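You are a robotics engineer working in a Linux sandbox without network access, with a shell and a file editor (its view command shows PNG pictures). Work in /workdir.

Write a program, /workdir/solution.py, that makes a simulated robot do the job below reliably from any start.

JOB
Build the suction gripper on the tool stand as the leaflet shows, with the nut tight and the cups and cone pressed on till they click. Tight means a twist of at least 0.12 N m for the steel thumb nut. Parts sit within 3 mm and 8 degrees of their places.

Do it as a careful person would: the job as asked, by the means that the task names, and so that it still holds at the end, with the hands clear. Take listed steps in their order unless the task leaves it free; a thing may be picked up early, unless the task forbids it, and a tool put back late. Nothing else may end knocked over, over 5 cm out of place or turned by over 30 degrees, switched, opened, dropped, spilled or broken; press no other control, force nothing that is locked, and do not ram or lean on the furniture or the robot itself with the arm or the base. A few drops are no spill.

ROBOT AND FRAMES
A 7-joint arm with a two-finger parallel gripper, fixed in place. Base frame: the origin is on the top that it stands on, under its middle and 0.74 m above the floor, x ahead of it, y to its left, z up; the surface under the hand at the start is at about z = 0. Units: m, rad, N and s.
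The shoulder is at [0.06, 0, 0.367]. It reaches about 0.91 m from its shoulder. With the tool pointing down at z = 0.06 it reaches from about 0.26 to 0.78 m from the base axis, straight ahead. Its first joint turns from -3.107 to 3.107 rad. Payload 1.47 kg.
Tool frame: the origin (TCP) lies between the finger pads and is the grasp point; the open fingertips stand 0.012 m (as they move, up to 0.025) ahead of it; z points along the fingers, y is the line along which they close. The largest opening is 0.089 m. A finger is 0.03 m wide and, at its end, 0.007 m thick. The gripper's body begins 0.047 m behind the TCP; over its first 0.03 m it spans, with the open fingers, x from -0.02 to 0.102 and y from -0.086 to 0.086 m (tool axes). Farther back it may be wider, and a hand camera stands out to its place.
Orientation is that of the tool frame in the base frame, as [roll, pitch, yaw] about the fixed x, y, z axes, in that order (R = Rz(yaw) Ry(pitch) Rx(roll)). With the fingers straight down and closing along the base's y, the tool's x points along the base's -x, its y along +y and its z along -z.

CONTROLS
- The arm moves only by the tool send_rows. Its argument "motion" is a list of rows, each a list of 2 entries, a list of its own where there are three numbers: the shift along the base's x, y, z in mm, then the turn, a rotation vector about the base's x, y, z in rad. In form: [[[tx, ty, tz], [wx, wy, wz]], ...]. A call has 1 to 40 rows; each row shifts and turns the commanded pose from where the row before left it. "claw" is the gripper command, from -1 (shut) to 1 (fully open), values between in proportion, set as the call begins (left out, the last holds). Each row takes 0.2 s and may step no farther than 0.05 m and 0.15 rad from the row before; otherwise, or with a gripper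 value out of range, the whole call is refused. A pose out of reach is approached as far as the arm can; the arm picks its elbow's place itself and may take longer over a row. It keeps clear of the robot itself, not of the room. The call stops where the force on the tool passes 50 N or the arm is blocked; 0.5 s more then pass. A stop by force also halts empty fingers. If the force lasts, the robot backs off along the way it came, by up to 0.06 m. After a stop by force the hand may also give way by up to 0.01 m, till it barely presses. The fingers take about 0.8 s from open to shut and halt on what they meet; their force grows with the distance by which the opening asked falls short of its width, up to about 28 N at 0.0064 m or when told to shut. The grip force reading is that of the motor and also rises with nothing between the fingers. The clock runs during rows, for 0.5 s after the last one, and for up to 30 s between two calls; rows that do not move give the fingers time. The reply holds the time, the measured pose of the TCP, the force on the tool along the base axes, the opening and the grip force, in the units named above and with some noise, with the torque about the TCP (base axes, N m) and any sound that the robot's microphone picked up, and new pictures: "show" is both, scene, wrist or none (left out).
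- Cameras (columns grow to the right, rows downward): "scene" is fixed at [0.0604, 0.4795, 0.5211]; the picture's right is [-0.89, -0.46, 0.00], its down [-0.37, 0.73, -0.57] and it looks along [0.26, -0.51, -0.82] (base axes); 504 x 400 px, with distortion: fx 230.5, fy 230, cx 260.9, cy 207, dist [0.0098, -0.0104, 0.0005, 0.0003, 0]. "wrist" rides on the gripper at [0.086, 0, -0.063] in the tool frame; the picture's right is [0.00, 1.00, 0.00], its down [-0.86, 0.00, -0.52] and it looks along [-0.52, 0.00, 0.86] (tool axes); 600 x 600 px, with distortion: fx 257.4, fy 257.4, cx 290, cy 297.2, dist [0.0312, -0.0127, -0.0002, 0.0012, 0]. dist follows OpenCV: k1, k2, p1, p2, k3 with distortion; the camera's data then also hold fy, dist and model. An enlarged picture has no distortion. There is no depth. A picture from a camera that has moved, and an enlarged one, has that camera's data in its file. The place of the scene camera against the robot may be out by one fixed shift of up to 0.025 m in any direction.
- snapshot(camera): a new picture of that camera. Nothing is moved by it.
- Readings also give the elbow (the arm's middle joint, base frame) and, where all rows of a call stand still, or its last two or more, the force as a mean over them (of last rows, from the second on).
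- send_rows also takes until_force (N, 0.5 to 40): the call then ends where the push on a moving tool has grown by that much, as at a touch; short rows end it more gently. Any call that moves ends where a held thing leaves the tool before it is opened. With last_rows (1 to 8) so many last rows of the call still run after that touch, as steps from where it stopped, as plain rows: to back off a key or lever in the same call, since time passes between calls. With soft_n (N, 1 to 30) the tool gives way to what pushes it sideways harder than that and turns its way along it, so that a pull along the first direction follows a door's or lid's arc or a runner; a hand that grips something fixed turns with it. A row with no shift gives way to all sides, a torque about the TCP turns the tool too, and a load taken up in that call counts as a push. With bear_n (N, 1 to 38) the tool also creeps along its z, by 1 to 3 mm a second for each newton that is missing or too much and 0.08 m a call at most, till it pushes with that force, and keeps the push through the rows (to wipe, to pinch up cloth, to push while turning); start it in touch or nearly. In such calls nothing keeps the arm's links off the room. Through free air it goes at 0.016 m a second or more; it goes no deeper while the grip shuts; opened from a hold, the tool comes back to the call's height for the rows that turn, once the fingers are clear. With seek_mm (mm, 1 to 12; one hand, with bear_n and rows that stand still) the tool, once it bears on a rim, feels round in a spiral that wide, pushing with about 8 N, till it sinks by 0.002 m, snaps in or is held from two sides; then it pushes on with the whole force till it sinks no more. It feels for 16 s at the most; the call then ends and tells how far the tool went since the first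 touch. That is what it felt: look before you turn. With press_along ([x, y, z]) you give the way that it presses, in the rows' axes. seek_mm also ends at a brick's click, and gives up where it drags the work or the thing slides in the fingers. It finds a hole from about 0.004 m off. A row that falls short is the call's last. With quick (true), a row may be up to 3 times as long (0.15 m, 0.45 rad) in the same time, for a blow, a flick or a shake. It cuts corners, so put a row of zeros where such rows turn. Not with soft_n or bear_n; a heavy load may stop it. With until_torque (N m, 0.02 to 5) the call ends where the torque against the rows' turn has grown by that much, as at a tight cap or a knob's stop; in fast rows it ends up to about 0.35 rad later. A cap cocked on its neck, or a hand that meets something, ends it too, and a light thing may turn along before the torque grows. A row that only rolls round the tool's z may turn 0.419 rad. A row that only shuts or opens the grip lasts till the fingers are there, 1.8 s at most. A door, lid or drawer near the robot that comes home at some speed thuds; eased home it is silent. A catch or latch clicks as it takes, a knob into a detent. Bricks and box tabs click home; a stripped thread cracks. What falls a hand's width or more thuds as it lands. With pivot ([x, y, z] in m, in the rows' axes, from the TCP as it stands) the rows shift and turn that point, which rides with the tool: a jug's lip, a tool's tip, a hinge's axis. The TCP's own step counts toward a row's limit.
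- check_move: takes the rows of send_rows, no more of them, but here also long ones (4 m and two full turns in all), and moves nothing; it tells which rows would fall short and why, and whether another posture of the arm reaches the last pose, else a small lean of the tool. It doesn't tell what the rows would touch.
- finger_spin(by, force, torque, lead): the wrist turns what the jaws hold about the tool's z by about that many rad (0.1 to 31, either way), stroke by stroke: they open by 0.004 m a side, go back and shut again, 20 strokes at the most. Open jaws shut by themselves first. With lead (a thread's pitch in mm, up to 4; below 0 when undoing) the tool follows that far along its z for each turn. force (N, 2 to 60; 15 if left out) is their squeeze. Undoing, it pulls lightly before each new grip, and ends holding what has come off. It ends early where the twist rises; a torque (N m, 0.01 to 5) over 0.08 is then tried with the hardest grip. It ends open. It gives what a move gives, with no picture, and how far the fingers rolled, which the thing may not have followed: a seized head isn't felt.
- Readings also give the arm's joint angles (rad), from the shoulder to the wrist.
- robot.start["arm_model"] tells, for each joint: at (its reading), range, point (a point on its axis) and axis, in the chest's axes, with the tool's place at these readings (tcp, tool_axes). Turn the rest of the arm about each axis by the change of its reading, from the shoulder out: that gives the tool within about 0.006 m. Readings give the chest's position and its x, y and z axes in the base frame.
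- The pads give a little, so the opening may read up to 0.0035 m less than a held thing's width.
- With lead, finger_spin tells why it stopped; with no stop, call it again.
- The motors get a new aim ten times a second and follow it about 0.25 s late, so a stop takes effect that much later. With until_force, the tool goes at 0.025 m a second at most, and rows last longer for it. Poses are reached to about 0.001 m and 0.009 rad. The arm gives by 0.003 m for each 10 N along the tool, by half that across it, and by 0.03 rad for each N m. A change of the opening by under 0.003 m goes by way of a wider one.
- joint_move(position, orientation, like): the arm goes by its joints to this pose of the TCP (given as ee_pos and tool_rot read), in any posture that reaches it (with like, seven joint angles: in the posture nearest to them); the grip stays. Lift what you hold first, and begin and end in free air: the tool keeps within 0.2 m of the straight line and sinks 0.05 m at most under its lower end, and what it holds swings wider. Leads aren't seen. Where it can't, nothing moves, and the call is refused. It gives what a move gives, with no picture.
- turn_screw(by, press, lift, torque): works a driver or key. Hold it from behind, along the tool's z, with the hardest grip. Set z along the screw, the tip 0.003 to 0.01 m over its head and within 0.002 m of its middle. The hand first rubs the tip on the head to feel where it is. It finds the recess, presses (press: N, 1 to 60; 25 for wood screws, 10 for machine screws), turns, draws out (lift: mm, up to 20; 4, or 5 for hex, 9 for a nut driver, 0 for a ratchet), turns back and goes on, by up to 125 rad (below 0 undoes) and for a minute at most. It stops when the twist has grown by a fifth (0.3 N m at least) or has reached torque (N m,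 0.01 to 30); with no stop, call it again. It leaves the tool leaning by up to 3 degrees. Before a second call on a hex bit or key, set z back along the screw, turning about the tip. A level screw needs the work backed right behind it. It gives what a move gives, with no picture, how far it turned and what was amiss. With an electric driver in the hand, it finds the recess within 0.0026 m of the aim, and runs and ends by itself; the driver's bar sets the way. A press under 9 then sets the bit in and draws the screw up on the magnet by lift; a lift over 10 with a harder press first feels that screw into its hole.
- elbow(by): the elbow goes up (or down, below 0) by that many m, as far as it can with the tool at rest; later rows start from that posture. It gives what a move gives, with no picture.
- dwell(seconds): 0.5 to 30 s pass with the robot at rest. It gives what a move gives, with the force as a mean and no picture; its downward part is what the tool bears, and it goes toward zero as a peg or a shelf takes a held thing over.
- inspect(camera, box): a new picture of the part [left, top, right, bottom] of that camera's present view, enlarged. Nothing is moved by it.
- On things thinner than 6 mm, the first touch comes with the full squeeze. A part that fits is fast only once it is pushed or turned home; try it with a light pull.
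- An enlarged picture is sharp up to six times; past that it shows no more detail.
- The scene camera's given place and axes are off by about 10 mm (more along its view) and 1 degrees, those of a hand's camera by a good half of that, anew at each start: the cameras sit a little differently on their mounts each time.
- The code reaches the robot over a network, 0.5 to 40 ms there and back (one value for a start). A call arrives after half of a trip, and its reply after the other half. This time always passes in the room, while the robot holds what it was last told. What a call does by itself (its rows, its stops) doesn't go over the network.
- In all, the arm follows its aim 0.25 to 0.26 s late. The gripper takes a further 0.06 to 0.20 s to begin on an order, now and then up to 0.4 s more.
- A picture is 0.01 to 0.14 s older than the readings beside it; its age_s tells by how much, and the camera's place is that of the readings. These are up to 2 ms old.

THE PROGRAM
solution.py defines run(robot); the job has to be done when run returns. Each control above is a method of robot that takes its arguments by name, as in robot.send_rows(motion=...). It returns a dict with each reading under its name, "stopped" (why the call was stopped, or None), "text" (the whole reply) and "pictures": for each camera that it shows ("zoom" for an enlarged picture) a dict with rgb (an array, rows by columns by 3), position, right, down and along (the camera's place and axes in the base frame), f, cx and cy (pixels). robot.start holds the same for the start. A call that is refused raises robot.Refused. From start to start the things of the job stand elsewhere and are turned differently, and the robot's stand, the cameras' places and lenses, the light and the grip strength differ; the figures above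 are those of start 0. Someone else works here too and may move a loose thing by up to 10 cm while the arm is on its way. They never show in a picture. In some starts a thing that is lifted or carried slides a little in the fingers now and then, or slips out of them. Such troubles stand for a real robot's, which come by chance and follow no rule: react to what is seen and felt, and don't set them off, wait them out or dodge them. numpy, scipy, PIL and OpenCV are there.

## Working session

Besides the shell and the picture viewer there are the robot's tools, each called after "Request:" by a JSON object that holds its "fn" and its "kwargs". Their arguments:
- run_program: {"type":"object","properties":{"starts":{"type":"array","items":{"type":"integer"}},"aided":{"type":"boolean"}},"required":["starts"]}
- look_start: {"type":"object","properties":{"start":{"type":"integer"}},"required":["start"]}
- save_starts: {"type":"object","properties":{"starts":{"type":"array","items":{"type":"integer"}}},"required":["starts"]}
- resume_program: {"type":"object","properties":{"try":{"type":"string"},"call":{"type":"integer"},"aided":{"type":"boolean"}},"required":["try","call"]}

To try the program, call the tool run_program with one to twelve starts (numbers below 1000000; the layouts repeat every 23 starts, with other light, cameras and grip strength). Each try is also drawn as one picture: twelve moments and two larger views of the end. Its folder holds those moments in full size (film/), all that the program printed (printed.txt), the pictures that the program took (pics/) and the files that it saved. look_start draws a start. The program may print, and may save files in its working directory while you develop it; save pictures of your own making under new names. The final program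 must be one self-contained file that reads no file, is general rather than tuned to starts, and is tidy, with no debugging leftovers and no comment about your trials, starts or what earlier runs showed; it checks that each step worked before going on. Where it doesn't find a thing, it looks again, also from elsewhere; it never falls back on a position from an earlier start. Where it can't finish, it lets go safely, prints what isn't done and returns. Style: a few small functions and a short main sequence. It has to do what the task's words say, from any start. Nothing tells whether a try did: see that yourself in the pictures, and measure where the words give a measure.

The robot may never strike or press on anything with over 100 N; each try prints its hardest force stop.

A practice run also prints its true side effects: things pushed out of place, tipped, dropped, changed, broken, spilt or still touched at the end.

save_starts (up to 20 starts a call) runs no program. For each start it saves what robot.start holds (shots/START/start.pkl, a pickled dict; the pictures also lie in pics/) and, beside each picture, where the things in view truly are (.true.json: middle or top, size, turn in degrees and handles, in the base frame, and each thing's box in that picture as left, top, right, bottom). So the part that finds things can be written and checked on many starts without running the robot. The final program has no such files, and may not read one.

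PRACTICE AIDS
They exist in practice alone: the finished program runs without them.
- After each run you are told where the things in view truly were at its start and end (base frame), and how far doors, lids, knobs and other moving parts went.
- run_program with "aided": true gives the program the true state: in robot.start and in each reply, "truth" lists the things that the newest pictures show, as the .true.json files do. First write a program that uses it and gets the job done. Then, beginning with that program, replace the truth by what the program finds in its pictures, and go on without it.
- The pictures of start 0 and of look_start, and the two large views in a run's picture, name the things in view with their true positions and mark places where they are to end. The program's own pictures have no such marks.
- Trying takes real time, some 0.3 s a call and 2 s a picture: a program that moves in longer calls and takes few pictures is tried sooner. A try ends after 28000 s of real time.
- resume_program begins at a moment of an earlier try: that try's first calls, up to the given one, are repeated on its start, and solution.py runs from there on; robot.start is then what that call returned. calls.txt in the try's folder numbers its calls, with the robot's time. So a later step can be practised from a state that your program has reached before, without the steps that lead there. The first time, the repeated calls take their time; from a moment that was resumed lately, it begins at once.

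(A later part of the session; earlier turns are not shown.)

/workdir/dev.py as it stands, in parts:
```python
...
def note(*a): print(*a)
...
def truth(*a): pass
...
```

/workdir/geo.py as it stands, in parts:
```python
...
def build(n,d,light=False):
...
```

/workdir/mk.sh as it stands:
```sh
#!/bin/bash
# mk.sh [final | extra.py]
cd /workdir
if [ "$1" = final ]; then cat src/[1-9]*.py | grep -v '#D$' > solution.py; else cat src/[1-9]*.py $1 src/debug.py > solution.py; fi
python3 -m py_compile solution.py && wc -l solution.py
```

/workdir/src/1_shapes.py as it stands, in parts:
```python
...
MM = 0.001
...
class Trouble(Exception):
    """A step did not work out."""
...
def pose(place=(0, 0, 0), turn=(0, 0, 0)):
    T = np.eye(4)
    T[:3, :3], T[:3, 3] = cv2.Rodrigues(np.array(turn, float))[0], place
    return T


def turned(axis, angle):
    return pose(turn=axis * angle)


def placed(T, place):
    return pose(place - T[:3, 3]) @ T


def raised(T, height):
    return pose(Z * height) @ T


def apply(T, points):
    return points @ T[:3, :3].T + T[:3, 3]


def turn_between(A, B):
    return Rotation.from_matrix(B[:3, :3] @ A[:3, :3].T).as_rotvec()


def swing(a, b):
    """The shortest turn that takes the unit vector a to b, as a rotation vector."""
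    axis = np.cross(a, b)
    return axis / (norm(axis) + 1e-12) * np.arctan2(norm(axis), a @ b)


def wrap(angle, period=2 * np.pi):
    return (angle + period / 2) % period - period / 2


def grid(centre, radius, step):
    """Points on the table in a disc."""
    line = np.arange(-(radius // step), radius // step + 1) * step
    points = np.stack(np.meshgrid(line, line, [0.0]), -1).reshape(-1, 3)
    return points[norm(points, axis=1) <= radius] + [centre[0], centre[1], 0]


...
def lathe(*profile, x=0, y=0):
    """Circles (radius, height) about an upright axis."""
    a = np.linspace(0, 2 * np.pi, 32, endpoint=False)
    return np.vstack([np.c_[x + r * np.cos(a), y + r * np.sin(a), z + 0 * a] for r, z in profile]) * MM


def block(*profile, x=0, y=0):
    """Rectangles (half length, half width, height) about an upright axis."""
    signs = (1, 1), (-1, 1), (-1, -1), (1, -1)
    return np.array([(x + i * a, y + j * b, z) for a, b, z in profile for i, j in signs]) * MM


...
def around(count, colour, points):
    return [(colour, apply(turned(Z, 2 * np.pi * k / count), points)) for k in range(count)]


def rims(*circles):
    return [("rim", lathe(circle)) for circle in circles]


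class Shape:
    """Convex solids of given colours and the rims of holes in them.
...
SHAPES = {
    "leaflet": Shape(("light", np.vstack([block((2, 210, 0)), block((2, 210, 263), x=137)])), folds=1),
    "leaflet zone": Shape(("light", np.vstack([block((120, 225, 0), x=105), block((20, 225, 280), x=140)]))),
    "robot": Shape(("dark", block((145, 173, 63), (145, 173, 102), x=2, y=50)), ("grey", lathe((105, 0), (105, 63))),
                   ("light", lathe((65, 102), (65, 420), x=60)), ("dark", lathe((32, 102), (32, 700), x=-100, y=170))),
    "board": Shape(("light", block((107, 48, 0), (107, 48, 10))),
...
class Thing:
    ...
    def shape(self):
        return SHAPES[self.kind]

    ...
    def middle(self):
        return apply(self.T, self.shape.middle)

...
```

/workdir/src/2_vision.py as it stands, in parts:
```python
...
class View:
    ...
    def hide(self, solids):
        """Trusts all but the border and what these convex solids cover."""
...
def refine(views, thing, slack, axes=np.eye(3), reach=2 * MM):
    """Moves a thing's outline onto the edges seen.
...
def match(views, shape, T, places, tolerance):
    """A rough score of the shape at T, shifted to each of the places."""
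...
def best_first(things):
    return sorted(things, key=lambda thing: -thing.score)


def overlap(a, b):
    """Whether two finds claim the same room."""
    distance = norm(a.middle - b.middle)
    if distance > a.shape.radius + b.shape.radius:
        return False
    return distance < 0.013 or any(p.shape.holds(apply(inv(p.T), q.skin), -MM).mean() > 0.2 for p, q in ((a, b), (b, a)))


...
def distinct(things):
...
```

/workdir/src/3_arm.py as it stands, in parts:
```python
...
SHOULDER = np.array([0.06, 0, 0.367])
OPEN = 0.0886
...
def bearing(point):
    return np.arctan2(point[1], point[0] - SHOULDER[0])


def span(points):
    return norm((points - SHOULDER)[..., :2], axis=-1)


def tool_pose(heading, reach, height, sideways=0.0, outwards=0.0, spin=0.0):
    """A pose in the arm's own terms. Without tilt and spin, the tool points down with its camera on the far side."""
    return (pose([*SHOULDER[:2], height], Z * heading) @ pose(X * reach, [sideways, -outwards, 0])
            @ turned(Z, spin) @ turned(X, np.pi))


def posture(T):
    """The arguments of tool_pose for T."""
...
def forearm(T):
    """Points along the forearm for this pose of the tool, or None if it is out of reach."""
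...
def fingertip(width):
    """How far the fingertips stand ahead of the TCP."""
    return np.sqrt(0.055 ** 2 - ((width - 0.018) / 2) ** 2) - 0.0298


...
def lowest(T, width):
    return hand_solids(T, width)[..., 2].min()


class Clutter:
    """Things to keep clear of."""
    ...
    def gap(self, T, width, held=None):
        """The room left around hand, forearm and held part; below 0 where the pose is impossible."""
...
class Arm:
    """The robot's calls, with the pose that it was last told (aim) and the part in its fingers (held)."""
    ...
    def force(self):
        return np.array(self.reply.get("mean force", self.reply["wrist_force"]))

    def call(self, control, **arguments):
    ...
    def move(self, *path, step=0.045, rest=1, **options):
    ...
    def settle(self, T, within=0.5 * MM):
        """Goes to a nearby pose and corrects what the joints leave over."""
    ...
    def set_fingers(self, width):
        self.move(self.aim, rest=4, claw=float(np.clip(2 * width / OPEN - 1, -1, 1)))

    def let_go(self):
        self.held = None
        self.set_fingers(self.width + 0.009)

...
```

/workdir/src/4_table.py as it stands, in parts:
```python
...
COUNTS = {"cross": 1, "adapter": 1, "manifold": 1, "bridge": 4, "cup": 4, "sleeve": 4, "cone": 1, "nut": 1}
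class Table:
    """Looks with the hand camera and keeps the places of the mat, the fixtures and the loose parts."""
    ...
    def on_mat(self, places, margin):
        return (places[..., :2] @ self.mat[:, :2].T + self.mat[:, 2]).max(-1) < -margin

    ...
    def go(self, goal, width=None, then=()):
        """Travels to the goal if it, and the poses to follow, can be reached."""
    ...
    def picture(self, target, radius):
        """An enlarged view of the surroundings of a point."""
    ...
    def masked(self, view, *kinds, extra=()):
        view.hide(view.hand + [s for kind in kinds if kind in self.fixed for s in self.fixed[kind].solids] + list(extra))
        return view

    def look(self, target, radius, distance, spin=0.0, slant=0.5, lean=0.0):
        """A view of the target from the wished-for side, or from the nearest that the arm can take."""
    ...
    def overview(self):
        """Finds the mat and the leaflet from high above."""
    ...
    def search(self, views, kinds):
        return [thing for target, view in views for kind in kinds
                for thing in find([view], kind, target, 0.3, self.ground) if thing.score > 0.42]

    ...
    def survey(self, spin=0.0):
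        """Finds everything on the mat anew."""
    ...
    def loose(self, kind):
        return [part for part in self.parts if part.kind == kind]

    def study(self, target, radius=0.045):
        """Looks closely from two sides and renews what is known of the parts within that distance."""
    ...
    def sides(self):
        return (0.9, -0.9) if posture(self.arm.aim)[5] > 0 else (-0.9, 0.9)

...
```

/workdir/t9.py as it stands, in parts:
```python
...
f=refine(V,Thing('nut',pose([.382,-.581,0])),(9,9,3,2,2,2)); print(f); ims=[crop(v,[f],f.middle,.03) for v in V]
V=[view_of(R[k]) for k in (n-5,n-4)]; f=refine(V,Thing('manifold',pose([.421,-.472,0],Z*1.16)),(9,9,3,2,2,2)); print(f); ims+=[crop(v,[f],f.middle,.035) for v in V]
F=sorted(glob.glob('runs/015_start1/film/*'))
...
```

View /workdir/view/a.png

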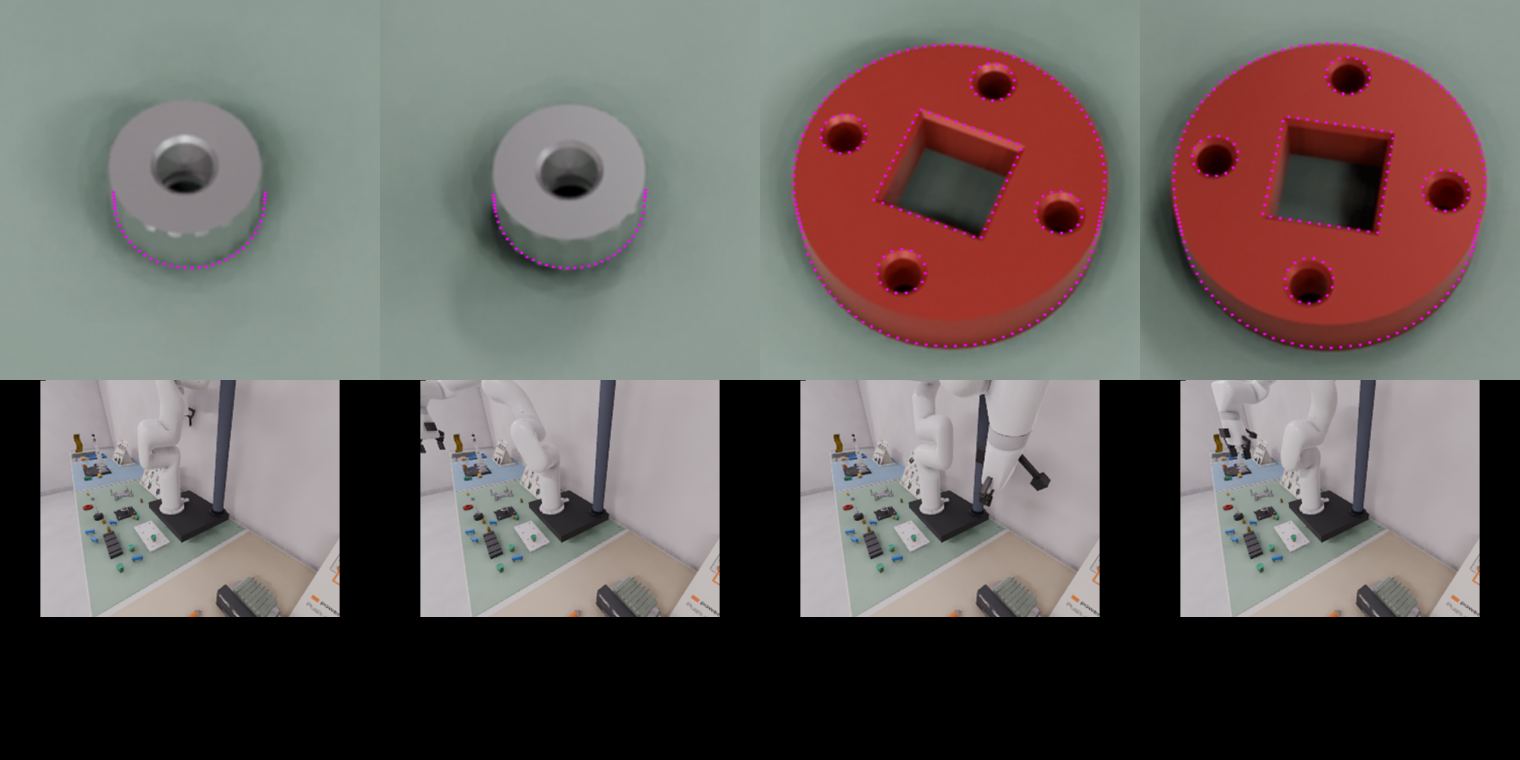

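```bash
cd /workdir && cat > ed.py <<'E'
def sub(f,*pairs):
    import glob
    f=glob.glob(f'/workdir/src/{f}*')[0]; s=open(f).read()
    for a,b in zip(pairs[::2],pairs[1::2]):
        assert s.count(a)==1,(f,s.count(a),a)
        s=s.replace(a,b)
    open(f,'w').write(s)
E
python3 - <<'E'
from ed import sub
sub('1','''lathe((12, 13.5), (11.5, 14))), ("steel", lathe((12, 3.5), (12, 13.5))),''','''lathe((11.6, 13.8), (11.5, 14))), ("steel", lathe((11.9, 3.5), (11.9, 12.5), (11.2, 13.6))),''',
 '*rims((4.15, 13), (4.15, 1))','*rims((5.15, 14), (5.15, 0))',
 '''("rim", block((10.25, 10.25, 13))),
                      ("rim", block((10.25, 10.25, 0))), *around(4, "rim", lathe((4.15, 13), x=21)),''','''*rims((28, 13)), ("rim", block((9.25, 9.25, 12))),
                      ("rim", block((9.25, 9.25, 1))), *around(4, "rim", lathe((3.15, 12), x=21)),''',
 '"rim", 0.2 * MM','"rim", 1.1 * MM',
 '''    "robot": Shape''','''    "wall": Shape(("light", block((5, 1000, 0), (5, 1000, 1000)))),
    "robot": Shape''')
sub('3','''        start, end = posture(self.aim), posture(goal)
''','''        if clutter.gap(goal, width, self.held) < 0.003:
            return None
        start, end = posture(self.aim), posture(goal)
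''','''    def unfold(''','''    def raise_elbow(self):
        """Brings an elbow that has wandered sideways back over the line to the hand."""
        side = turned(Z, bearing(self.aim[:3, 3] - 0.247 * self.aim[:3, 2]))[:3, 1]
        if abs((self.reply["elbow"] - SHOULDER) @ side) > 0.07 and self.aim[2, 2] < -0.95:
            self.call("elbow", by=0.2)
            note("   elbow", (self.reply["elbow"] - SHOULDER) @ side, self.reply["joint angles"])  #D

    def unfold(''')
sub('4','''                self.fixed.update({"leaflet": found[0], "leaflet zone": Thing("leaflet zone", found[0].T)})
''','''                x, y, offset = max(self.mat, key=lambda edge: edge[:2] @ found[0].T[:2, 0])
                self.fixed.update({"leaflet": found[0], "leaflet zone": Thing("leaflet zone", found[0].T),
                                   "wall": Thing("wall", turned(Z, np.arctan2(y, x)) @ pose(X * (0.02 - offset)))})
''','''min(1.0, 2 * width / OPEN - 1)}))
''','''min(1.0, 2 * width / OPEN - 1)}))
        arm.raise_elbow()
''','''        cells = cells[(apply(inv(self.fixed["leaflet"].T), cells)[:, 0] < 0.1) | (span(cells) < 0.4)]
''','''        behind = (apply(inv(self.fixed["leaflet"].T), cells)[:, 0] > 0.1) & (span(cells) > 0.4)
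        cells = cells[~behind & (abs(bearing(cells.T)) < 2.5)]
''','''        for part in best_first(self.parts)[::-1]:
            if part in self.parts and len(self.loose(part.kind)) > self.wanted[part.kind]:
                self.study(part.middle)
''','''        for part in best_first(self.parts)[::-1]:
            rivals, count = best_first(self.loose(part.kind)), self.wanted[part.kind]
            if part in rivals and len(rivals) > count:
                self.parts.remove(part)
                if part.score > 0.75 * rivals[count - 1].score:
                    with suppress(Trouble):
                        self.study(part.middle)
''','''            try:
                views.append''','''            with suppress(Trouble):
                views.append''','''            except Trouble:
                note("no view of", target)  #D
                continue
''','')
sub('1','from dataclasses','from contextlib import suppress\nfrom dataclasses')
E
cat > src/5_handle.py <<'E'
# ---------------------------------------------------------------- picking up and putting down

ALL_ROUND = range(0, 360, 10)
# Width, the directions (degrees) in which the fingers may close, height of the spot gripped, and how far the
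# fingertips pass it (mm). The first grip of each kind is the one to fit it with.
GRIPS = {
    "adapter": [(50, ALL_ROUND, 15, 9)],
    "cross": [(62, range(45, 360, 90), 7, 4.5)],
    "manifold": [(56, [a for a in ALL_ROUND if 20 <= a % 90 <= 70], 9, 6)],
    "nut": [(24, ALL_ROUND, 10, 5), (24, ALL_ROUND, 6, 2.5)],
    "bridge": [(12, (90, 270), 21, 6), (12, (90, 270), 16, 4), (42, (0, 180), 20, 4), (42, (0, 180), 16, 4)],
    "sleeve": [(16, ALL_ROUND, 20, 8)],
    "cup": [(27, ALL_ROUND, 23, 11), (26, ALL_ROUND, 17, 4)],
    "cone": [(16, ALL_ROUND, 11.5, 7.5)],
}


@dataclass
class Grasp:
    cost: float
    T: np.ndarray
    width: float
    way: np.ndarray = None

    @property
    def opening(self):
        return self.width + 0.011

    def away(self, distance):
        return pose(self.way * distance) @ self.T


def awkwardness(T):
    *_, sideways, outwards, spin = posture(T)
    if abs(spin) + abs(sideways) > 2.6 or forearm(T) is None:
        return np.inf
    return 2 * np.hypot(sideways, outwards) + abs(sideways) + 0.15 * abs(spin)


def grasps(part, for_fitting):
    """Ways to take hold of a part, the easiest first."""
    found = []
    for width, turns, height, depth in GRIPS[part.kind][:1 if for_fitting else None]:
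        spot = apply(part.T, Z * height * MM)
        for turn, pitch in itertools.product(turns, (0,) if for_fitting else (0, 15, 30, 40, 50, 60, -15, -30)):
            y = (part.T @ turned(Z, np.radians(turn)))[:3, 0]
            if abs(y[2]) > 0.3:
                continue
            T, z = pose(spot), (y * y[2] - Z) / norm(y * y[2] - Z)
            T[:3, :3] = np.c_[np.cross(y, z), y, z]
            T = T @ turned(Y, np.radians(pitch)) @ pose(-Z * fingertip(width * MM))
            cost = awkwardness(T) + 8 * abs(y[2])
            for aside, past in itertools.product((0, 4, -4, 8, -8, 12, -12)[:5 if for_fitting else 7], {depth, 2.5}):
                if cost < np.inf:
                    found.append(Grasp(cost + 0.06 * abs(aside) + 0.1 * (depth - past),
                                       T @ pose([aside * MM, 0, past * MM]), width * MM))
    return sorted(found, key=lambda grasp: grasp.cost)


def free_way(grasp, part, clutter, room):
    """A direction in which the open hand can come to this grasp, and leave with the part; or None."""
    if lowest(grasp.T, grasp.width) < 0.0018 or clutter.gap(grasp.T, grasp.opening) < room:
        return None
    if Clutter([part]).gap(grasp.T, grasp.opening) < MM:
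        return None
    held = Thing(part.kind, inv(grasp.T) @ part.T)
    for way in (Z, -grasp.T[:3, 2]):
        if all(clutter.gap(pose(way * d) @ grasp.T, grasp.opening, held) >= room for d in (0.015, 0.03, 0.045, 0.06)):
            return way
    return None


def righted(part, grasp):
    """The part's pose after turning it towards upright about the line between the pads."""
    angle = min(part.lean, np.pi / 2) if part.lean < 2.3 else 1.25
    y = grasp.T[:3, 1]
    if part.lean < 2.3:
        T = pose(turn=y * angle * np.sign(np.cross(part.T[:3, 2], Z) @ y)) @ part.T
        return pose(turn=swing(T[:3, 2], Z)) @ T if T[2, 2] > 0.95 else T
    return pose(turn=y * angle * (1 if grasp.T[2, 0] < 0.2 else -1)) @ part.T


class Hands:
    """Picks loose parts up, and sets them down elsewhere where they cannot be used as they lie."""

    def __init__(self, arm, table):
        self.arm, self.table = arm, table

    def options(self, part, for_fitting, extra=()):
        """Grasps that leave room for the hand, the roomy ones first."""
        clutter, candidates = self.table.clutter(part, extra=extra), grasps(part, for_fitting)
        for room in (0.004, 0.001):
            for grasp in [grasp for grasp in candidates if grasp.way is None]:
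                grasp.way = free_way(grasp, part, clutter, room)
                if grasp.way is not None:
                    yield grasp

    def pick(self, part, options):
        """Takes the part by the first grasp that the arm can reach; False if there is none."""
        tried = []
        for grasp in options:
            if not any(norm(turn_between(T, grasp.T)) < 0.15 for T in tried):
                if self.table.go(grasp.away(0.06), grasp.opening, [grasp.T]):
                    self.grip(part, grasp)
                    return True
                tried.append(grasp.T)
        return False

    def grip(self, part, grasp):
        arm, table = self.arm, self.table
        seen = refine([table.picture(part.middle, 1.2 * part.shape.radius)], part, (2, 2, 0, 0, 0, 2))
        note("  grip", part, seen, posture(grasp.T), grasp.way, apply(inv(grasp.T), part.middle), truth(part.kind, part.middle))  #D
        if seen.score < 0.55 * part.score or norm(seen.middle - part.middle) > 0.004:
            raise Trouble(f"the {part.kind} is no longer where it was")
        grasp.T, part.T = seen.T @ inv(part.T) @ grasp.T, seen.T
        arm.settle(grasp.away(0.022), MM)
        arm.move(grasp.away(0.001), step=0.005, until_force=6)
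        arm.settle(grasp.T, 0.7 * MM)
        arm.set_fingers(0)
        if abs(arm.width - grasp.width) > 0.004:
            arm.set_fingers(max(grasp.opening, arm.width + 0.009))
            arm.move(grasp.away(0.06), step=0.015)
            raise Trouble(f"the fingers missed the {part.kind}")
        held = Thing(part.kind, inv(arm.T) @ part.T, part.score)
        arm.held = Thing(part.kind, pose(-Y * held.middle[1]) @ held.T, part.score)
        table.parts.remove(part)
        arm.move(grasp.away(0.06), step=0.015)

    def free_spots(self, near):
        """Empty places in easy reach, the best first."""
        table = self.table
        spots = grid(SHOULDER, 0.62, 0.02)
        spots = spots[table.on_mat(spots, 0.07) & (span(spots) > 0.3)]
        spots = spots[norm(spots - table.fixed["stand"].T[:3, 3], axis=1) > 0.16]
        room = table.clutter().distance(spots + 0.01 * Z, 0.11)
        spots = spots[[k for k in np.argsort(0.1 * norm(spots - near, axis=1) - room) if room[k] > 0.045]]
        while len(spots):
            yield spots[0]
            spots = spots[norm(spots - spots[0], axis=1) > 0.07]

    def landings(self, held, T, spots, width):
        """Poses of the tool that set the held part down on one of the spots, leaning as at T."""
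        T = placed(T, np.zeros(3))
        T = pose(-apply(T, held.shape.middle) * [1, 1, 0] - apply(T, held.shape.corners)[:, 2].min() * Z) @ T
        drop = max(0.0004, 0.002 - lowest(T @ inv(held.T), width))
        if drop > (0.003 if held.kind == "bridge" and T[2, 2] > 0.9 else 0.008):
            return
        clutter = self.table.clutter()
        for spot in spots:
            x = (T @ inv(held.T))[:3, 0]
            for spin in (0, 0.5, -0.5, 1, -1):
                part = Thing(held.kind, pose(spot + drop * Z, Z * (bearing(spot) - np.arctan2(x[1], x[0]) + spin)) @ T)
                grasp = Grasp(drop, part.T @ inv(held.T), width)
                if clutter.distance(part.skin).min() > 0.015:
                    grasp.way = free_way(grasp, part, clutter, 0.005)
                    if grasp.way is not None:
                        yield grasp

    def put_down(self, T, spots):
        arm, table = self.arm, self.table
        held, width = arm.held, arm.width
        for landing in self.landings(held, T, spots, width):
            if table.go(landing.away(0.05), then=[landing.T]):
                wanted = Thing(held.kind, landing.T @ held.T)
                seen = self.see_held(table.picture(apply(arm.T, held.middle), 1.3 * held.shape.radius))
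                landing = next(self.landings(seen, T, [wanted.middle * [1, 1, 0]], width), landing)
                note("  put down", wanted, posture(landing.T), landing.cost)  #D
                arm.settle(landing.away(0.008), MM)
                with suppress(Trouble):
                    arm.move(landing.T, step=0.002, until_force=4)
                    arm.settle(landing.T, 0.6 * MM)
                arm.let_go()
                table.parts.append(wanted)
                arm.move(landing.away(0.06), step=0.015)
                return wanted
        raise Trouble(f"there is no room to put the {held.kind} down")

    def see_held(self, view):
        """Renews the held part's pose in the fingers from a view of it."""
        arm, held = self.arm, self.arm.held
        view.hide([])
        axes, expected = arm.T[:3, :3], Thing(held.kind, arm.T @ held.T)
        firm = refine([view], expected, (2, 2, 0.3, 0.1, 0.3, 2), axes)
        shifts = grid((0, 0), 0.016, 0.002)[:, [0, 2, 1]] @ axes.T
        rough = []
        for pitch in np.arange(-0.6, 0.61, 0.1):
            T = pose(expected.middle, axes[:, 1] * pitch) @ pose(-expected.middle) @ expected.T
            scores = match([view], held.shape, T, shifts, 1.2 * MM)
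            rough.append(Thing(held.kind, pose(shifts[scores.argmax()]) @ T, scores.max()))
        slid = best_first(refine([view], guess, (5, 2, 5, 0.3, 10, 2), axes) for guess in [firm, *best_first(rough)[:4]])[0]
        seen = slid if slid.score > firm.score + 0.07 else firm
        note("    held", expected, firm, slid, "SLID" * (seen is slid), truth(held.kind, expected.middle))  #D
        arm.held = Thing(held.kind, inv(arm.T) @ seen.T, seen.score)
        return arm.held

    def relocate(self, part):
        """Moves a part to a free place, more upright if that can be done. Returns it there, or None."""
        spots = list(itertools.islice(self.free_spots(part.middle), 6))
        for turn in (righted, lambda part, grasp: part.T):
            def can_land(grasp):
                held = Thing(part.kind, inv(grasp.T) @ part.T)
                return any(self.landings(held, turn(part, grasp), spots, grasp.width))
            if self.pick(part, filter(can_land, self.options(part, False))):
                return self.put_down(turn(part, Grasp(0, part.T @ inv(self.arm.held.T), 0)), spots)
        return None

    def locate(self, kind, near):
        """A fresh close look at a loose part of that kind."""
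        table = self.table
        for spin in (None, None, None, 0.8, None, -0.8, None):
            if spin is not None and not table.loose(kind):
                table.survey(spin)
            for part in sorted(table.loose(kind), key=lambda p: p.lean + norm(p.middle - near))[:1]:
                found = [p for p in table.study(part.middle) if p.kind == kind]
                if found:
                    return min(found, key=lambda p: norm(p.middle - part.middle))
                table.look_around(part.middle)
        raise Missing(f"no {kind} was found")

    def fetch(self, kind):
        """Ends with an upright part of that kind held from straight above."""
        near = self.table.fixed["stand"].middle
        for _ in range(8):
            part = self.locate(kind, near)
            if part.lean < 0.25 and self.pick(part, self.options(part, True)):
                return
            near = self.make_way(part).middle
        raise Trouble(f"the {kind} could not be brought upright")

    def make_way(self, part):
        """Relocates the part or, failing that, a neighbour that may be in the way."""
        for other in sorted(self.table.parts, key=lambda p: norm(p.middle - part.middle))[:4]:
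            if norm(other.middle - part.middle) < 0.15:
                for fresh in [part] if other is part else self.table.study(other.middle, 0.015):
                    moved = self.relocate(fresh)
                    if moved:
                        return moved if other is part else part
        raise Trouble(f"the {part.kind} cannot be reached")


E
cat > src/6_job.py <<'E'
# ---------------------------------------------------------------- the assembly

@dataclass(eq=False)
class Step:
    """A part's seat (mm from the stand's axis and foot), where it first meets it, and the push (N) it may get."""
    kind: str
    height: float
    entry: float
    push: float
    radius: float = 0
    side: int = 0

    @property
    def T(self):
        return turned(Z, self.side * np.pi / 2) @ pose([self.radius * MM, 0, self.height * MM])


# The build only rests on the stand's peg, so the ends of the cross bear very little.
STEPS = [Step("adapter", 34, 45, 7), Step("cross", 56, 78, 7), Step("manifold", 66, 78, 7), Step("nut", 79, 105, 4),
         *[Step("bridge", 68, 79, 5, 36, side) for side in (0, 2, 1, 3)],
         *[Step("sleeve", 66, 106, 1.2, 79, side) for side in (0, 2, 1, 3)],
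         *[Step("cup", 94, 106, 1.2, 79, side) for side in (0, 2, 1, 3)],
         Step("cone", 94.5, 105, 7)]
THREAD_START, THREAD_PITCH, NUT_TORQUE = 87, 1.25, 0.2


def assembled(steps):
    return Shape(*[(colour, apply(step.T, points)) for step in steps for colour, points in SHAPES[step.kind].pieces])


def twin(T, like, folds):
    """Of the poses that are the same as T by symmetry, the one turned most like the other."""
    R = inv(T) @ like
    yaw = np.arctan2(R[1, 0] - R[0, 1], R[0, 0] + R[1, 1])
    return T @ turned(Z, yaw - (wrap(yaw, 2 * np.pi / folds) if folds else 0))


class Fitter:
    """Puts the parts on the stand, one by one."""

    def __init__(self, arm, table):
        self.arm, self.table, self.hands, self.done = arm, table, Hands(arm, table), []

    @property
    def base(self):
        return self.table.fixed.get("build", self.table.fixed["stand"])

    def clear_stand(self):
        """Moves away the parts that the finished build would keep the hand from."""
        SHAPES["finished"] = assembled(STEPS)
        finished = Thing("finished", self.base.T)

        def covered(part):
            distance = norm((part.middle - finished.middle)[:2])
            return part.kind not in ("adapter", "cross") and distance < 0.15 and (
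                distance < 0.085 or part.lean > 0.25 or not any(self.hands.options(part, True, [finished])))
        for _ in range(12):
            parts = sorted(filter(covered, self.table.parts), key=lambda p: -norm(p.middle - finished.middle))
            if not parts:
                return
            note("CLEAR", parts)  #D
            self.persist(lambda: self.hands.make_way(self.hands.locate(parts[0].kind, parts[0].middle)), tries=1)

    def hover(self, step):
        """Carries the held part to just over its seat."""
        arm, seat = self.arm, self.base.T @ step.T
        for spin in (0, 0.8, -0.8, 1.6, -1.6):
            like = tool_pose(bearing(seat[:3, 3]), 0, 0, spin=spin) @ arm.held.T
            T = twin(seat, like, arm.held.shape.folds) @ inv(arm.held.T)
            if self.table.go(raised(T, (max(step.entry + 30, 132) - step.height) * MM), then=[T]):
                arm.move(raised(T, (step.entry + 14 - step.height) * MM), step=0.015)
                return
        raise Trouble(f"the {step.kind}'s seat cannot be reached")

    def line_up(self, step):
        """The tool's pose that seats the held part, from one view of both the part and the build."""
        arm, base = self.arm, self.base
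        view = self.table.picture((apply(arm.T, arm.held.middle) + base.middle) / 2, 0.085)
        held = self.hands.see_held(view)
        part = Thing(held.kind, arm.T @ held.T)
        seen = refine([self.table.masked(view, extra=part.solids)], base, (2, 2, 0.3, 0, 0, 1.5))
        note("    base", base, seen, truth("cross", base.middle))  #D
        if seen.score > 0.3:
            base.T = raised(seen.T, -seen.T[2, 3])
        return twin((seen if seen.score > 0.3 else base).T @ step.T, part.T, held.shape.folds) @ inv(held.T)

    def feel_down(self, step, seated, goal):
        """Lowers the part in small steps, giving way sideways, till it bears. Returns its height (mm)."""
        arm, stalls, clicks = self.arm, 0, self.arm.clicks
        for _ in range(45):
            height = step.height + (arm.T[2, 3] - seated[2, 3]) / MM
            bears = arm.force[2] > step.push
            stalls += bears
            note("      %.1f" % height, (arm.T - seated)[:2, 3] / MM, arm.force)  #D
            if height < goal - 1.5 or bears and height < goal + 1.5 or stalls > 5 or arm.clicks > clicks:
                break
            sideways = arm.force * [1, 1, 0]
            shift = sideways / max(norm(sideways), 0.5 * step.push) * 0.4 * (norm(sideways) > 0.6)
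            shift[2] = 0.4 if bears else -1.2 if height > step.entry - 4 or arm.force[2] > step.push / 2 else -3
            arm.move(pose(shift * MM) @ arm.aim, rest=3)
        return height

    def insert(self, step):
        """Slides the held part on and lets go of it."""
        goal = {"nut": THREAD_START, "sleeve": step.height + 8, "cup": step.height + 5}.get(step.kind, step.height)
        enough = step.entry - 5 if step.kind in ("sleeve", "cup") else goal + 2
        self.hover(step)
        for _ in range(4):
            for above in (6, 2):
                seated = self.line_up(step)
                self.arm.settle(raised(seated, (step.entry + above - step.height) * MM), above * 0.25 * MM)
            self.arm.move(self.arm.aim, rest=3)
            if self.feel_down(step, seated, goal) < enough:
                self.arm.let_go()
                return
            self.arm.move(raised(seated, (step.entry + 6 - step.height) * MM), step=0.003)
        raise Trouble(f"the {step.kind} does not go on")

    def over(self, point, width):
        """The upright pose of the tool, spun as it is, that has the fingertips at the point."""
        T = pose(turn=swing(self.arm.aim[:3, 2], -Z)) @ self.arm.aim
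        return placed(T, point + Z * fingertip(width))

    def tighten(self):
        """Spins the nut down its thread till the twist rises."""
        arm = self.arm
        arm.settle(self.over(apply(self.base.T, Z * (THREAD_START + 5) * MM), 0.024))
        for _ in range(6):
            stop = arm.call("finger_spin", by=31, lead=THREAD_PITCH, torque=NUT_TORQUE)
            note("    spin", arm.T[:3, 3], stop)  #D
            if stop:
                break
        if "torque asked for" not in (stop or ""):
            raise Trouble("the nut did not get tight")

    def press(self, step):
        """Pushes on top of a part with the shut fingertips till it clicks."""
        arm, clicks = self.arm, self.arm.clicks
        top = self.over(apply(self.base.T @ step.T, Z * SHAPES[step.kind].corners[:, 2].max()), 0)
        arm.move(raised(arm.aim, max(0, top[2, 3] + 0.015 - arm.aim[2, 3])), raised(top, 0.015), step=0.01)
        arm.set_fingers(0)
        for most in (step.push + 2.5, step.push + 4):
            arm.settle(raised(top, 0.003))
            while arm.clicks == clicks and arm.force[2] < most and arm.aim[2, 3] > top[2, 3] - 0.012:
                arm.move(raised(arm.aim, -MM), rest=2)
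                note("      press %.1f" % ((arm.T - top)[2, 3] / MM), arm.force)  #D
            if arm.clicks > clicks:
                arm.move(raised(top, 0.003), step=0.002)
                return
        raise Trouble(f"the {step.kind} did not click")

    def check(self, steps):
        """Those of the steps whose parts are not seen in their places."""
        table, base = self.table, self.base
        views = [table.look(apply(base.T, Z * 0.08), 0.105, 0.26, spin) for spin in table.sides()]
        SHAPES["trial"] = assembled(dict.fromkeys(self.done + steps))
        seen, amiss = refine(views, Thing("trial", base.T), (2, 2, 1, 0, 0, 2)), []
        for step in steps:
            due = Thing(step.kind, seen.T @ step.T)
            part = refine(views, due, (3, 3, 3, 3, 3, 3))
            note("  check", seen, due, part, truth(step.kind, due.middle))  #D
            if part.score < 0.35 or norm(part.middle - due.middle) > 0.0025 or part.lean > 0.1:
                amiss.append(step)
        if not amiss:
            SHAPES["build"], table.fixed["build"] = SHAPES["trial"], Thing("build", raised(seen.T, -seen.T[2, 3]))
        return amiss

    def install(self, step):
        note("STEP", step)  #D
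        arm = self.arm
        self.hands.fetch(step.kind)
        clicks = arm.clicks
        self.insert(step)
        if step.kind == "nut":
            self.tighten()
        if step.kind in ("cup", "cone") and arm.clicks == clicks:
            self.press(step)
        arm.move(raised(arm.aim, 0.05), step=0.012)
        if self.check([step]):
            raise Trouble(f"the {step.kind} is not in its place")
        self.done.append(step)
        self.table.wanted[step.kind] -= 1

    def back_off(self):
        """Gets the hand clear and empty."""
        arm = self.arm
        with suppress(Trouble):
            arm.move(pose(-0.05 * arm.aim[:3, 2]) @ arm.aim, step=0.012)
            if arm.held:
                self.hands.put_down(arm.T @ arm.held.T, self.hands.free_spots(arm.T[:3, 3]))

    def persist(self, action, tries=5):
        for _ in range(tries):
            try:
                action()
                return True
            except Trouble as trouble:
                print("Setback:", trouble)
                note("SETBACK", trouble)  #D
                self.back_off()
        return False


def run(robot):
    arm = Arm(robot)
    table = Table(arm)
    fitter = Fitter(arm, table)
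    table.overview()
    table.survey()
    fitter.clear_stand()
    for step in STEPS:
        if not fitter.persist(lambda: fitter.install(step), 3):
            break
    arm.move(raised(arm.aim, 0.1))
    note("DONE", len(fitter.done))  #D
E
python3 - <<'E'
from ed import sub
sub('5','raise Missing(','raise Trouble(')
sub('4','''    def kinds(self):''','''    def look_around(self, place):
        """Adds the parts that have newly turned up round a place."""
        view = self.look(place * [1, 1, 0], 0.2, 0.42, slant=0.25)
        found = distinct(self.search([(place, view)], self.kinds()))
        known = [part for part in found if any(overlap(part, other) for other in self.parts)]
        for part in best_first(set(found) - set(known)):
            if len(self.loose(part.kind)) < self.wanted[part.kind] or part.score > 0.7:
                self.parts.append(part)
                note("  turned up", part)  #D

    def kinds(self):''','''*["\\n     " + repr(p) for p in sorted(self.parts, key=lambda p: (p.kind, -p.score))]''','''"\\n   ", {k: " ".join("%.2f%s" % (p.score, "/%d" % np.degrees(p.lean) * int(p.lean > .1)) for p in best_first(self.loose(k))) for k in COUNTS}''')
E
./mk.sh
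```

```text
1378 solution.py
```

Request:
{"fn": "run_program", "kwargs": {"starts": [3,1,5,17], "aided": true}}

```text
start 3: the program ran to its end; ended at 666 s after 427 calls; force stops 0; side effects: none; picture: runs/016_start3/film.png
truly, at the start (base frame, m): wrist adapter middle [0.573, -0.138, 0.036], turned 162.0 degrees; gripper cross middle [0.408, -0.214, 0.025], turned 36.0 degrees; vacuum manifold middle [0.675, -0.093, 0.007], turned -79.0 degrees; filter sleeve middle [0.338, 0.295, 0.013], turned -43.0 degrees; air bridge middle [0.448, -0.006, 0.014], turned 162.0 degrees; filter sleeve middle [0.197, 0.219, 0.013], turned 102.0 degrees; air bridge middle [0.52, 0.04, 0.014], turned 30.0 degrees; filter sleeve middle [0.367, 0.094, 0.013], turned 45.0 degrees; air bridge middle [0.308, 0.322, 0.014], turned 74.0 degrees; filter sleeve middle [0.178, 0.329, 0.013], turned 52.0 degrees; air bridge middle [0.404, 0.242, 0.014], turned -43.0 degrees; steel thumb nut middle [0.567, 0.011, 0.007], turned 8.0 degrees; centring cone middle [0.635, -0.29, 0.014], turned -137.0 degrees; suction cup middle [0.25, 0.014, 0.015], turned 118.0 degrees; suction cup middle [0.081, 0.335, 0.015], turned -154.0 degrees; suction cup middle [0.468, 0.11, 0.015], turned 57.0 degrees
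truly, at the end (base frame, m): wrist adapter middle [0.359, -0.013, 0.07], turned 135.0 degrees; gripper cross middle [0.359, -0.013, 0.081], turned 45.0 degrees; vacuum manifold middle [0.359, -0.013, 0.073], turned -45.0 degrees; filter sleeve middle [0.338, 0.295, 0.013], turned -43.0 degrees; air bridge middle [0.52, -0.062, 0.014], turned 173.0 degrees; filter sleeve middle [0.197, 0.219, 0.013], turned 102.0 degrees; air bridge middle [0.52, 0.04, 0.014], turned 30.0 degrees; filter sleeve middle [0.367, 0.094, 0.013], turned 45.0 degrees; air bridge middle [0.308, 0.322, 0.014], turned 74.0 degrees; filter sleeve middle [0.178, 0.329, 0.013], turned 52.0 degrees; air bridge middle [0.404, 0.242, 0.014], turned -43.0 degrees; steel thumb nut middle [0.567, 0.011, 0.007], turned 8.0 degrees; centring cone middle [0.635, -0.29, 0.014], turned -137.0 degrees; suction cup middle [0.54, -0.363, 0.015], turned 81.0 degrees; suction cup middle [0.081, 0.335, 0.015], turned -154.0 degrees; suction cup middle [0.468, 0.11, 0.015], turned 57.0 degrees
Setback: the manifold is not in its place
Setback: no manifold was found
Setback: no manifold was found

start 1: the program ran to its end; ended at 946 s after 642 calls; force stops 0; side effects: pressed on wallx- with the arm or base; picture: runs/016_start1/film.png
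truly, at the start (base frame, m): wrist adapter middle [0.382, -0.302, 0.036], turned 163.0 degrees; gripper cross middle [0.198, -0.534, 0.025], turned 47.0 degrees; vacuum manifold middle [0.421, -0.472, 0.007], turned 67.0 degrees; filter sleeve middle [0.117, -0.34, 0.013], turned -24.0 degrees; air bridge middle [0.327, -0.183, 0.014], turned 132.0 degrees; filter sleeve middle [0.366, -0.23, 0.013], turned 151.0 degrees; air bridge middle [0.437, -0.168, 0.014], turned 158.0 degrees; filter sleeve middle [0.358, -0.136, 0.013], turned 133.0 degrees; air bridge middle [0.301, 0.137, 0.014], turned 159.0 degrees; filter sleeve middle [0.22, -0.18, 0.008], turned -173.0 degrees; air bridge middle [0.427, -0.09, 0.014], turned 119.0 degrees; steel thumb nut middle [0.382, -0.581, 0.007], turned -56.0 degrees; centring cone middle [0.403, -0.689, 0.014], turned -105.0 degrees; suction cup middle [0.368, 0.147, 0.015], turned -119.0 degrees; suction cup middle [0.206, -0.156, 0.015], turned -87.0 degrees; suction cup middle [0.204, 0.078, 0.025], turned 40.0 degrees
truly, at the end (base frame, m): wrist adapter middle [0.245, -0.262, 0.07], turned 179.0 degrees; gripper cross middle [0.245, -0.262, 0.081], turned 89.0 degrees; vacuum manifold middle [0.245, -0.262, 0.073], turned 89.0 degrees; filter sleeve middle [0.065, -0.468, 0.013], turned -34.0 degrees; air bridge middle [0.341, -0.399, 0.014], turned 125.0 degrees; filter sleeve middle [0.081, -0.319, 0.013], turned 85.0 degrees; air bridge middle [0.437, -0.168, 0.014], turned 158.0 degrees; filter sleeve middle [0.321, -0.52, 0.013], turned 128.0 degrees; air bridge middle [0.301, 0.137, 0.014], turned 159.0 degrees; filter sleeve middle [0.22, -0.18, 0.008], turned -173.0 degrees; air bridge middle [0.427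, -0.09, 0.014], turned 119.0 degrees; steel thumb nut middle [0.382, -0.581, 0.007], turned -56.0 degrees; centring cone middle [0.403, -0.689, 0.014], turned -105.0 degrees; suction cup middle [0.368, 0.147, 0.015], turned -119.0 degrees; suction cup middle [0.161, -0.399, 0.015], turned -114.0 degrees; suction cup middle [0.204, 0.078, 0.025], turned 40.0 degrees
Setback: the fingers missed the sleeve
Setback: the manifold is not in its place
Setback: no manifold was found
Setback: no manifold was found

start 5: the program ran to its end; ended at 1032 s after 657 calls; force stops 0; side effects: none; picture: runs/016_start5/film.png
truly, at the start (base frame, m): wrist adapter middle [0.482, -0.102, 0.036], turned 114.0 degrees; gripper cross middle [0.562, -0.256, 0.025], turned -36.0 degrees; vacuum manifold middle [0.402, -0.201, 0.007], turned 125.0 degrees; filter sleeve middle [0.21, -0.027, 0.013], turned -145.0 degrees; air bridge middle [0.213, 0.201, 0.014], turned 139.0 degrees; filter sleeve middle [0.325, 0.107, 0.013], turned 162.0 degrees; air bridge middle [0.065, 0.269, 0.014], turned 69.0 degrees; filter sleeve middle [0.3, -0.185, 0.013], turned 124.0 degrees; air bridge middle [0.437, 0.117, 0.014], turned 130.0 degrees; filter sleeve middle [0.29, 0.356, 0.013], turned -76.0 degrees; air bridge middle [0.419, 0.207, 0.014], turned -72.0 degrees; steel thumb nut middle [0.701, -0.319, 0.007], turned -77.0 degrees; centring cone middle [0.734, -0.277, 0.014], turned 24.0 degrees; suction cup middle [0.408, -0.085, 0.015], turned -32.0 degrees; suction cup middle [0.307, -0.119, 0.015], turned -91.0 degrees; suction cup middle [0.271, -0.08, 0.015], turned -149.0 degrees
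truly, at the end (base frame, m): wrist adapter middle [0.359, -0.012, 0.07], turned 135.0 degrees; gripper cross middle [0.358, -0.012, 0.081], turned -44.0 degrees; vacuum manifold middle [0.358, -0.012, 0.073], turned 136.0 degrees; filter sleeve middle [0.539, 0.018, 0.013], turned -128.0 degrees; air bridge middle [0.213, 0.201, 0.014], turned 139.0 degrees; filter sleeve middle [0.325, 0.107, 0.013], turned 162.0 degrees; air bridge middle [0.065, 0.269, 0.014], turned 69.0 degrees; filter sleeve middle [0.3, -0.185, 0.013], turned 124.0 degrees; air bridge middle [0.64, -0.063, 0.014], turned 85.0 degrees; filter sleeve middle [0.29, 0.356, 0.013], turned -76.0 degrees; air bridge middle [0.419, 0.207, 0.014], turned -72.0 degrees; steel thumb nut middle [0.701, -0.319, 0.007], turned -77.0 degrees; centring cone middle [0.734, -0.277, 0.014], turned 24.0 degrees; suction cup middle [0.142, 0.4, 0.015], turned 68.0 degrees; suction cup middle [0.412, 0.088, 0.015], turned -64.0 degrees; suction cup middle [0.271, -0.08, 0.015], turned -149.0 degrees
Setback: the part slipped out of the fingers
Setback: the manifold is not in its place
Setback: no manifold was found
Setback: no manifold was found

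start 17: the program ran to its end; ended at 683 s after 443 calls; force stops 0; side effects: none; picture: runs/016_start17/film.png
truly, at the start (base frame, m): wrist adapter middle [0.083, -0.327, 0.036], turned -179.0 degrees; gripper cross middle [0.189, -0.618, 0.025], turned 93.0 degrees; vacuum manifold middle [0.38, -0.466, 0.007], turned 68.0 degrees; filter sleeve middle [0.427, 0.02, 0.013], turned 179.0 degrees; air bridge middle [0.354, 0.045, 0.014], turned -25.0 degrees; filter sleeve middle [0.117, -0.177, 0.013], turned -103.0 degrees; air bridge middle [0.234, -0.22, 0.014], turned -12.0 degrees; filter sleeve middle [0.351, -0.211, 0.013], turned -21.0 degrees; air bridge middle [0.402, -0.218, 0.014], turned -8.0 degrees; filter sleeve middle [0.361, -0.271, 0.013], turned 26.0 degrees; air bridge middle [0.453, -0.304, 0.014], turned -81.0 degrees; steel thumb nut middle [0.373, -0.36, 0.007], turned 41.0 degrees; centring cone middle [0.283, -0.46, 0.014], turned -91.0 degrees; suction cup middle [0.42, -0.079, 0.015], turned -1.0 degrees; suction cup middle [0.159, -0.312, 0.015], turned 122.0 degrees; suction cup middle [0.287, -0.288, 0.025], turned -111.0 degrees
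truly, at the end (base frame, m): wrist adapter middle [0.245, -0.312, 0.07], turned 180.0 degrees; gripper cross middle [0.245, -0.312, 0.081], turned 90.0 degrees; vacuum manifold middle [0.245, -0.312, 0.073], turned 90.0 degrees; filter sleeve middle [0.427, 0.02, 0.013], turned 179.0 degrees; air bridge middle [0.354, 0.045, 0.014], turned -25.0 degrees; filter sleeve middle [0.117, -0.177, 0.013], turned -103.0 degrees; air bridge middle [-0.14, -0.24, 0.014], turned -130.0 degrees; filter sleeve middle [0.351, -0.211, 0.013], turned -21.0 degrees; air bridge middle [0.402, -0.218, 0.014], turned -8.0 degrees; suction cup middle [0.42, -0.079, 0.015], turned -1.0 degrees; suction cup middle [-0.061, -0.28, 0.015], turned 23.0 degrees; suction cup middle [0.3, -0.54, 0.015], turned -179.0 degrees; suction cup middle [0.379, 0.091, 0.015], turned 143.0 degrees; cup board middle [0.215, -0.058, 0.009], turned 90.0 degrees; slotted rest middle [0.337, -0.076, 0.009], turned 96.0 degrees
Setback: the manifold is not in its place
Setback: no manifold was found
Setback: no manifold was found
```

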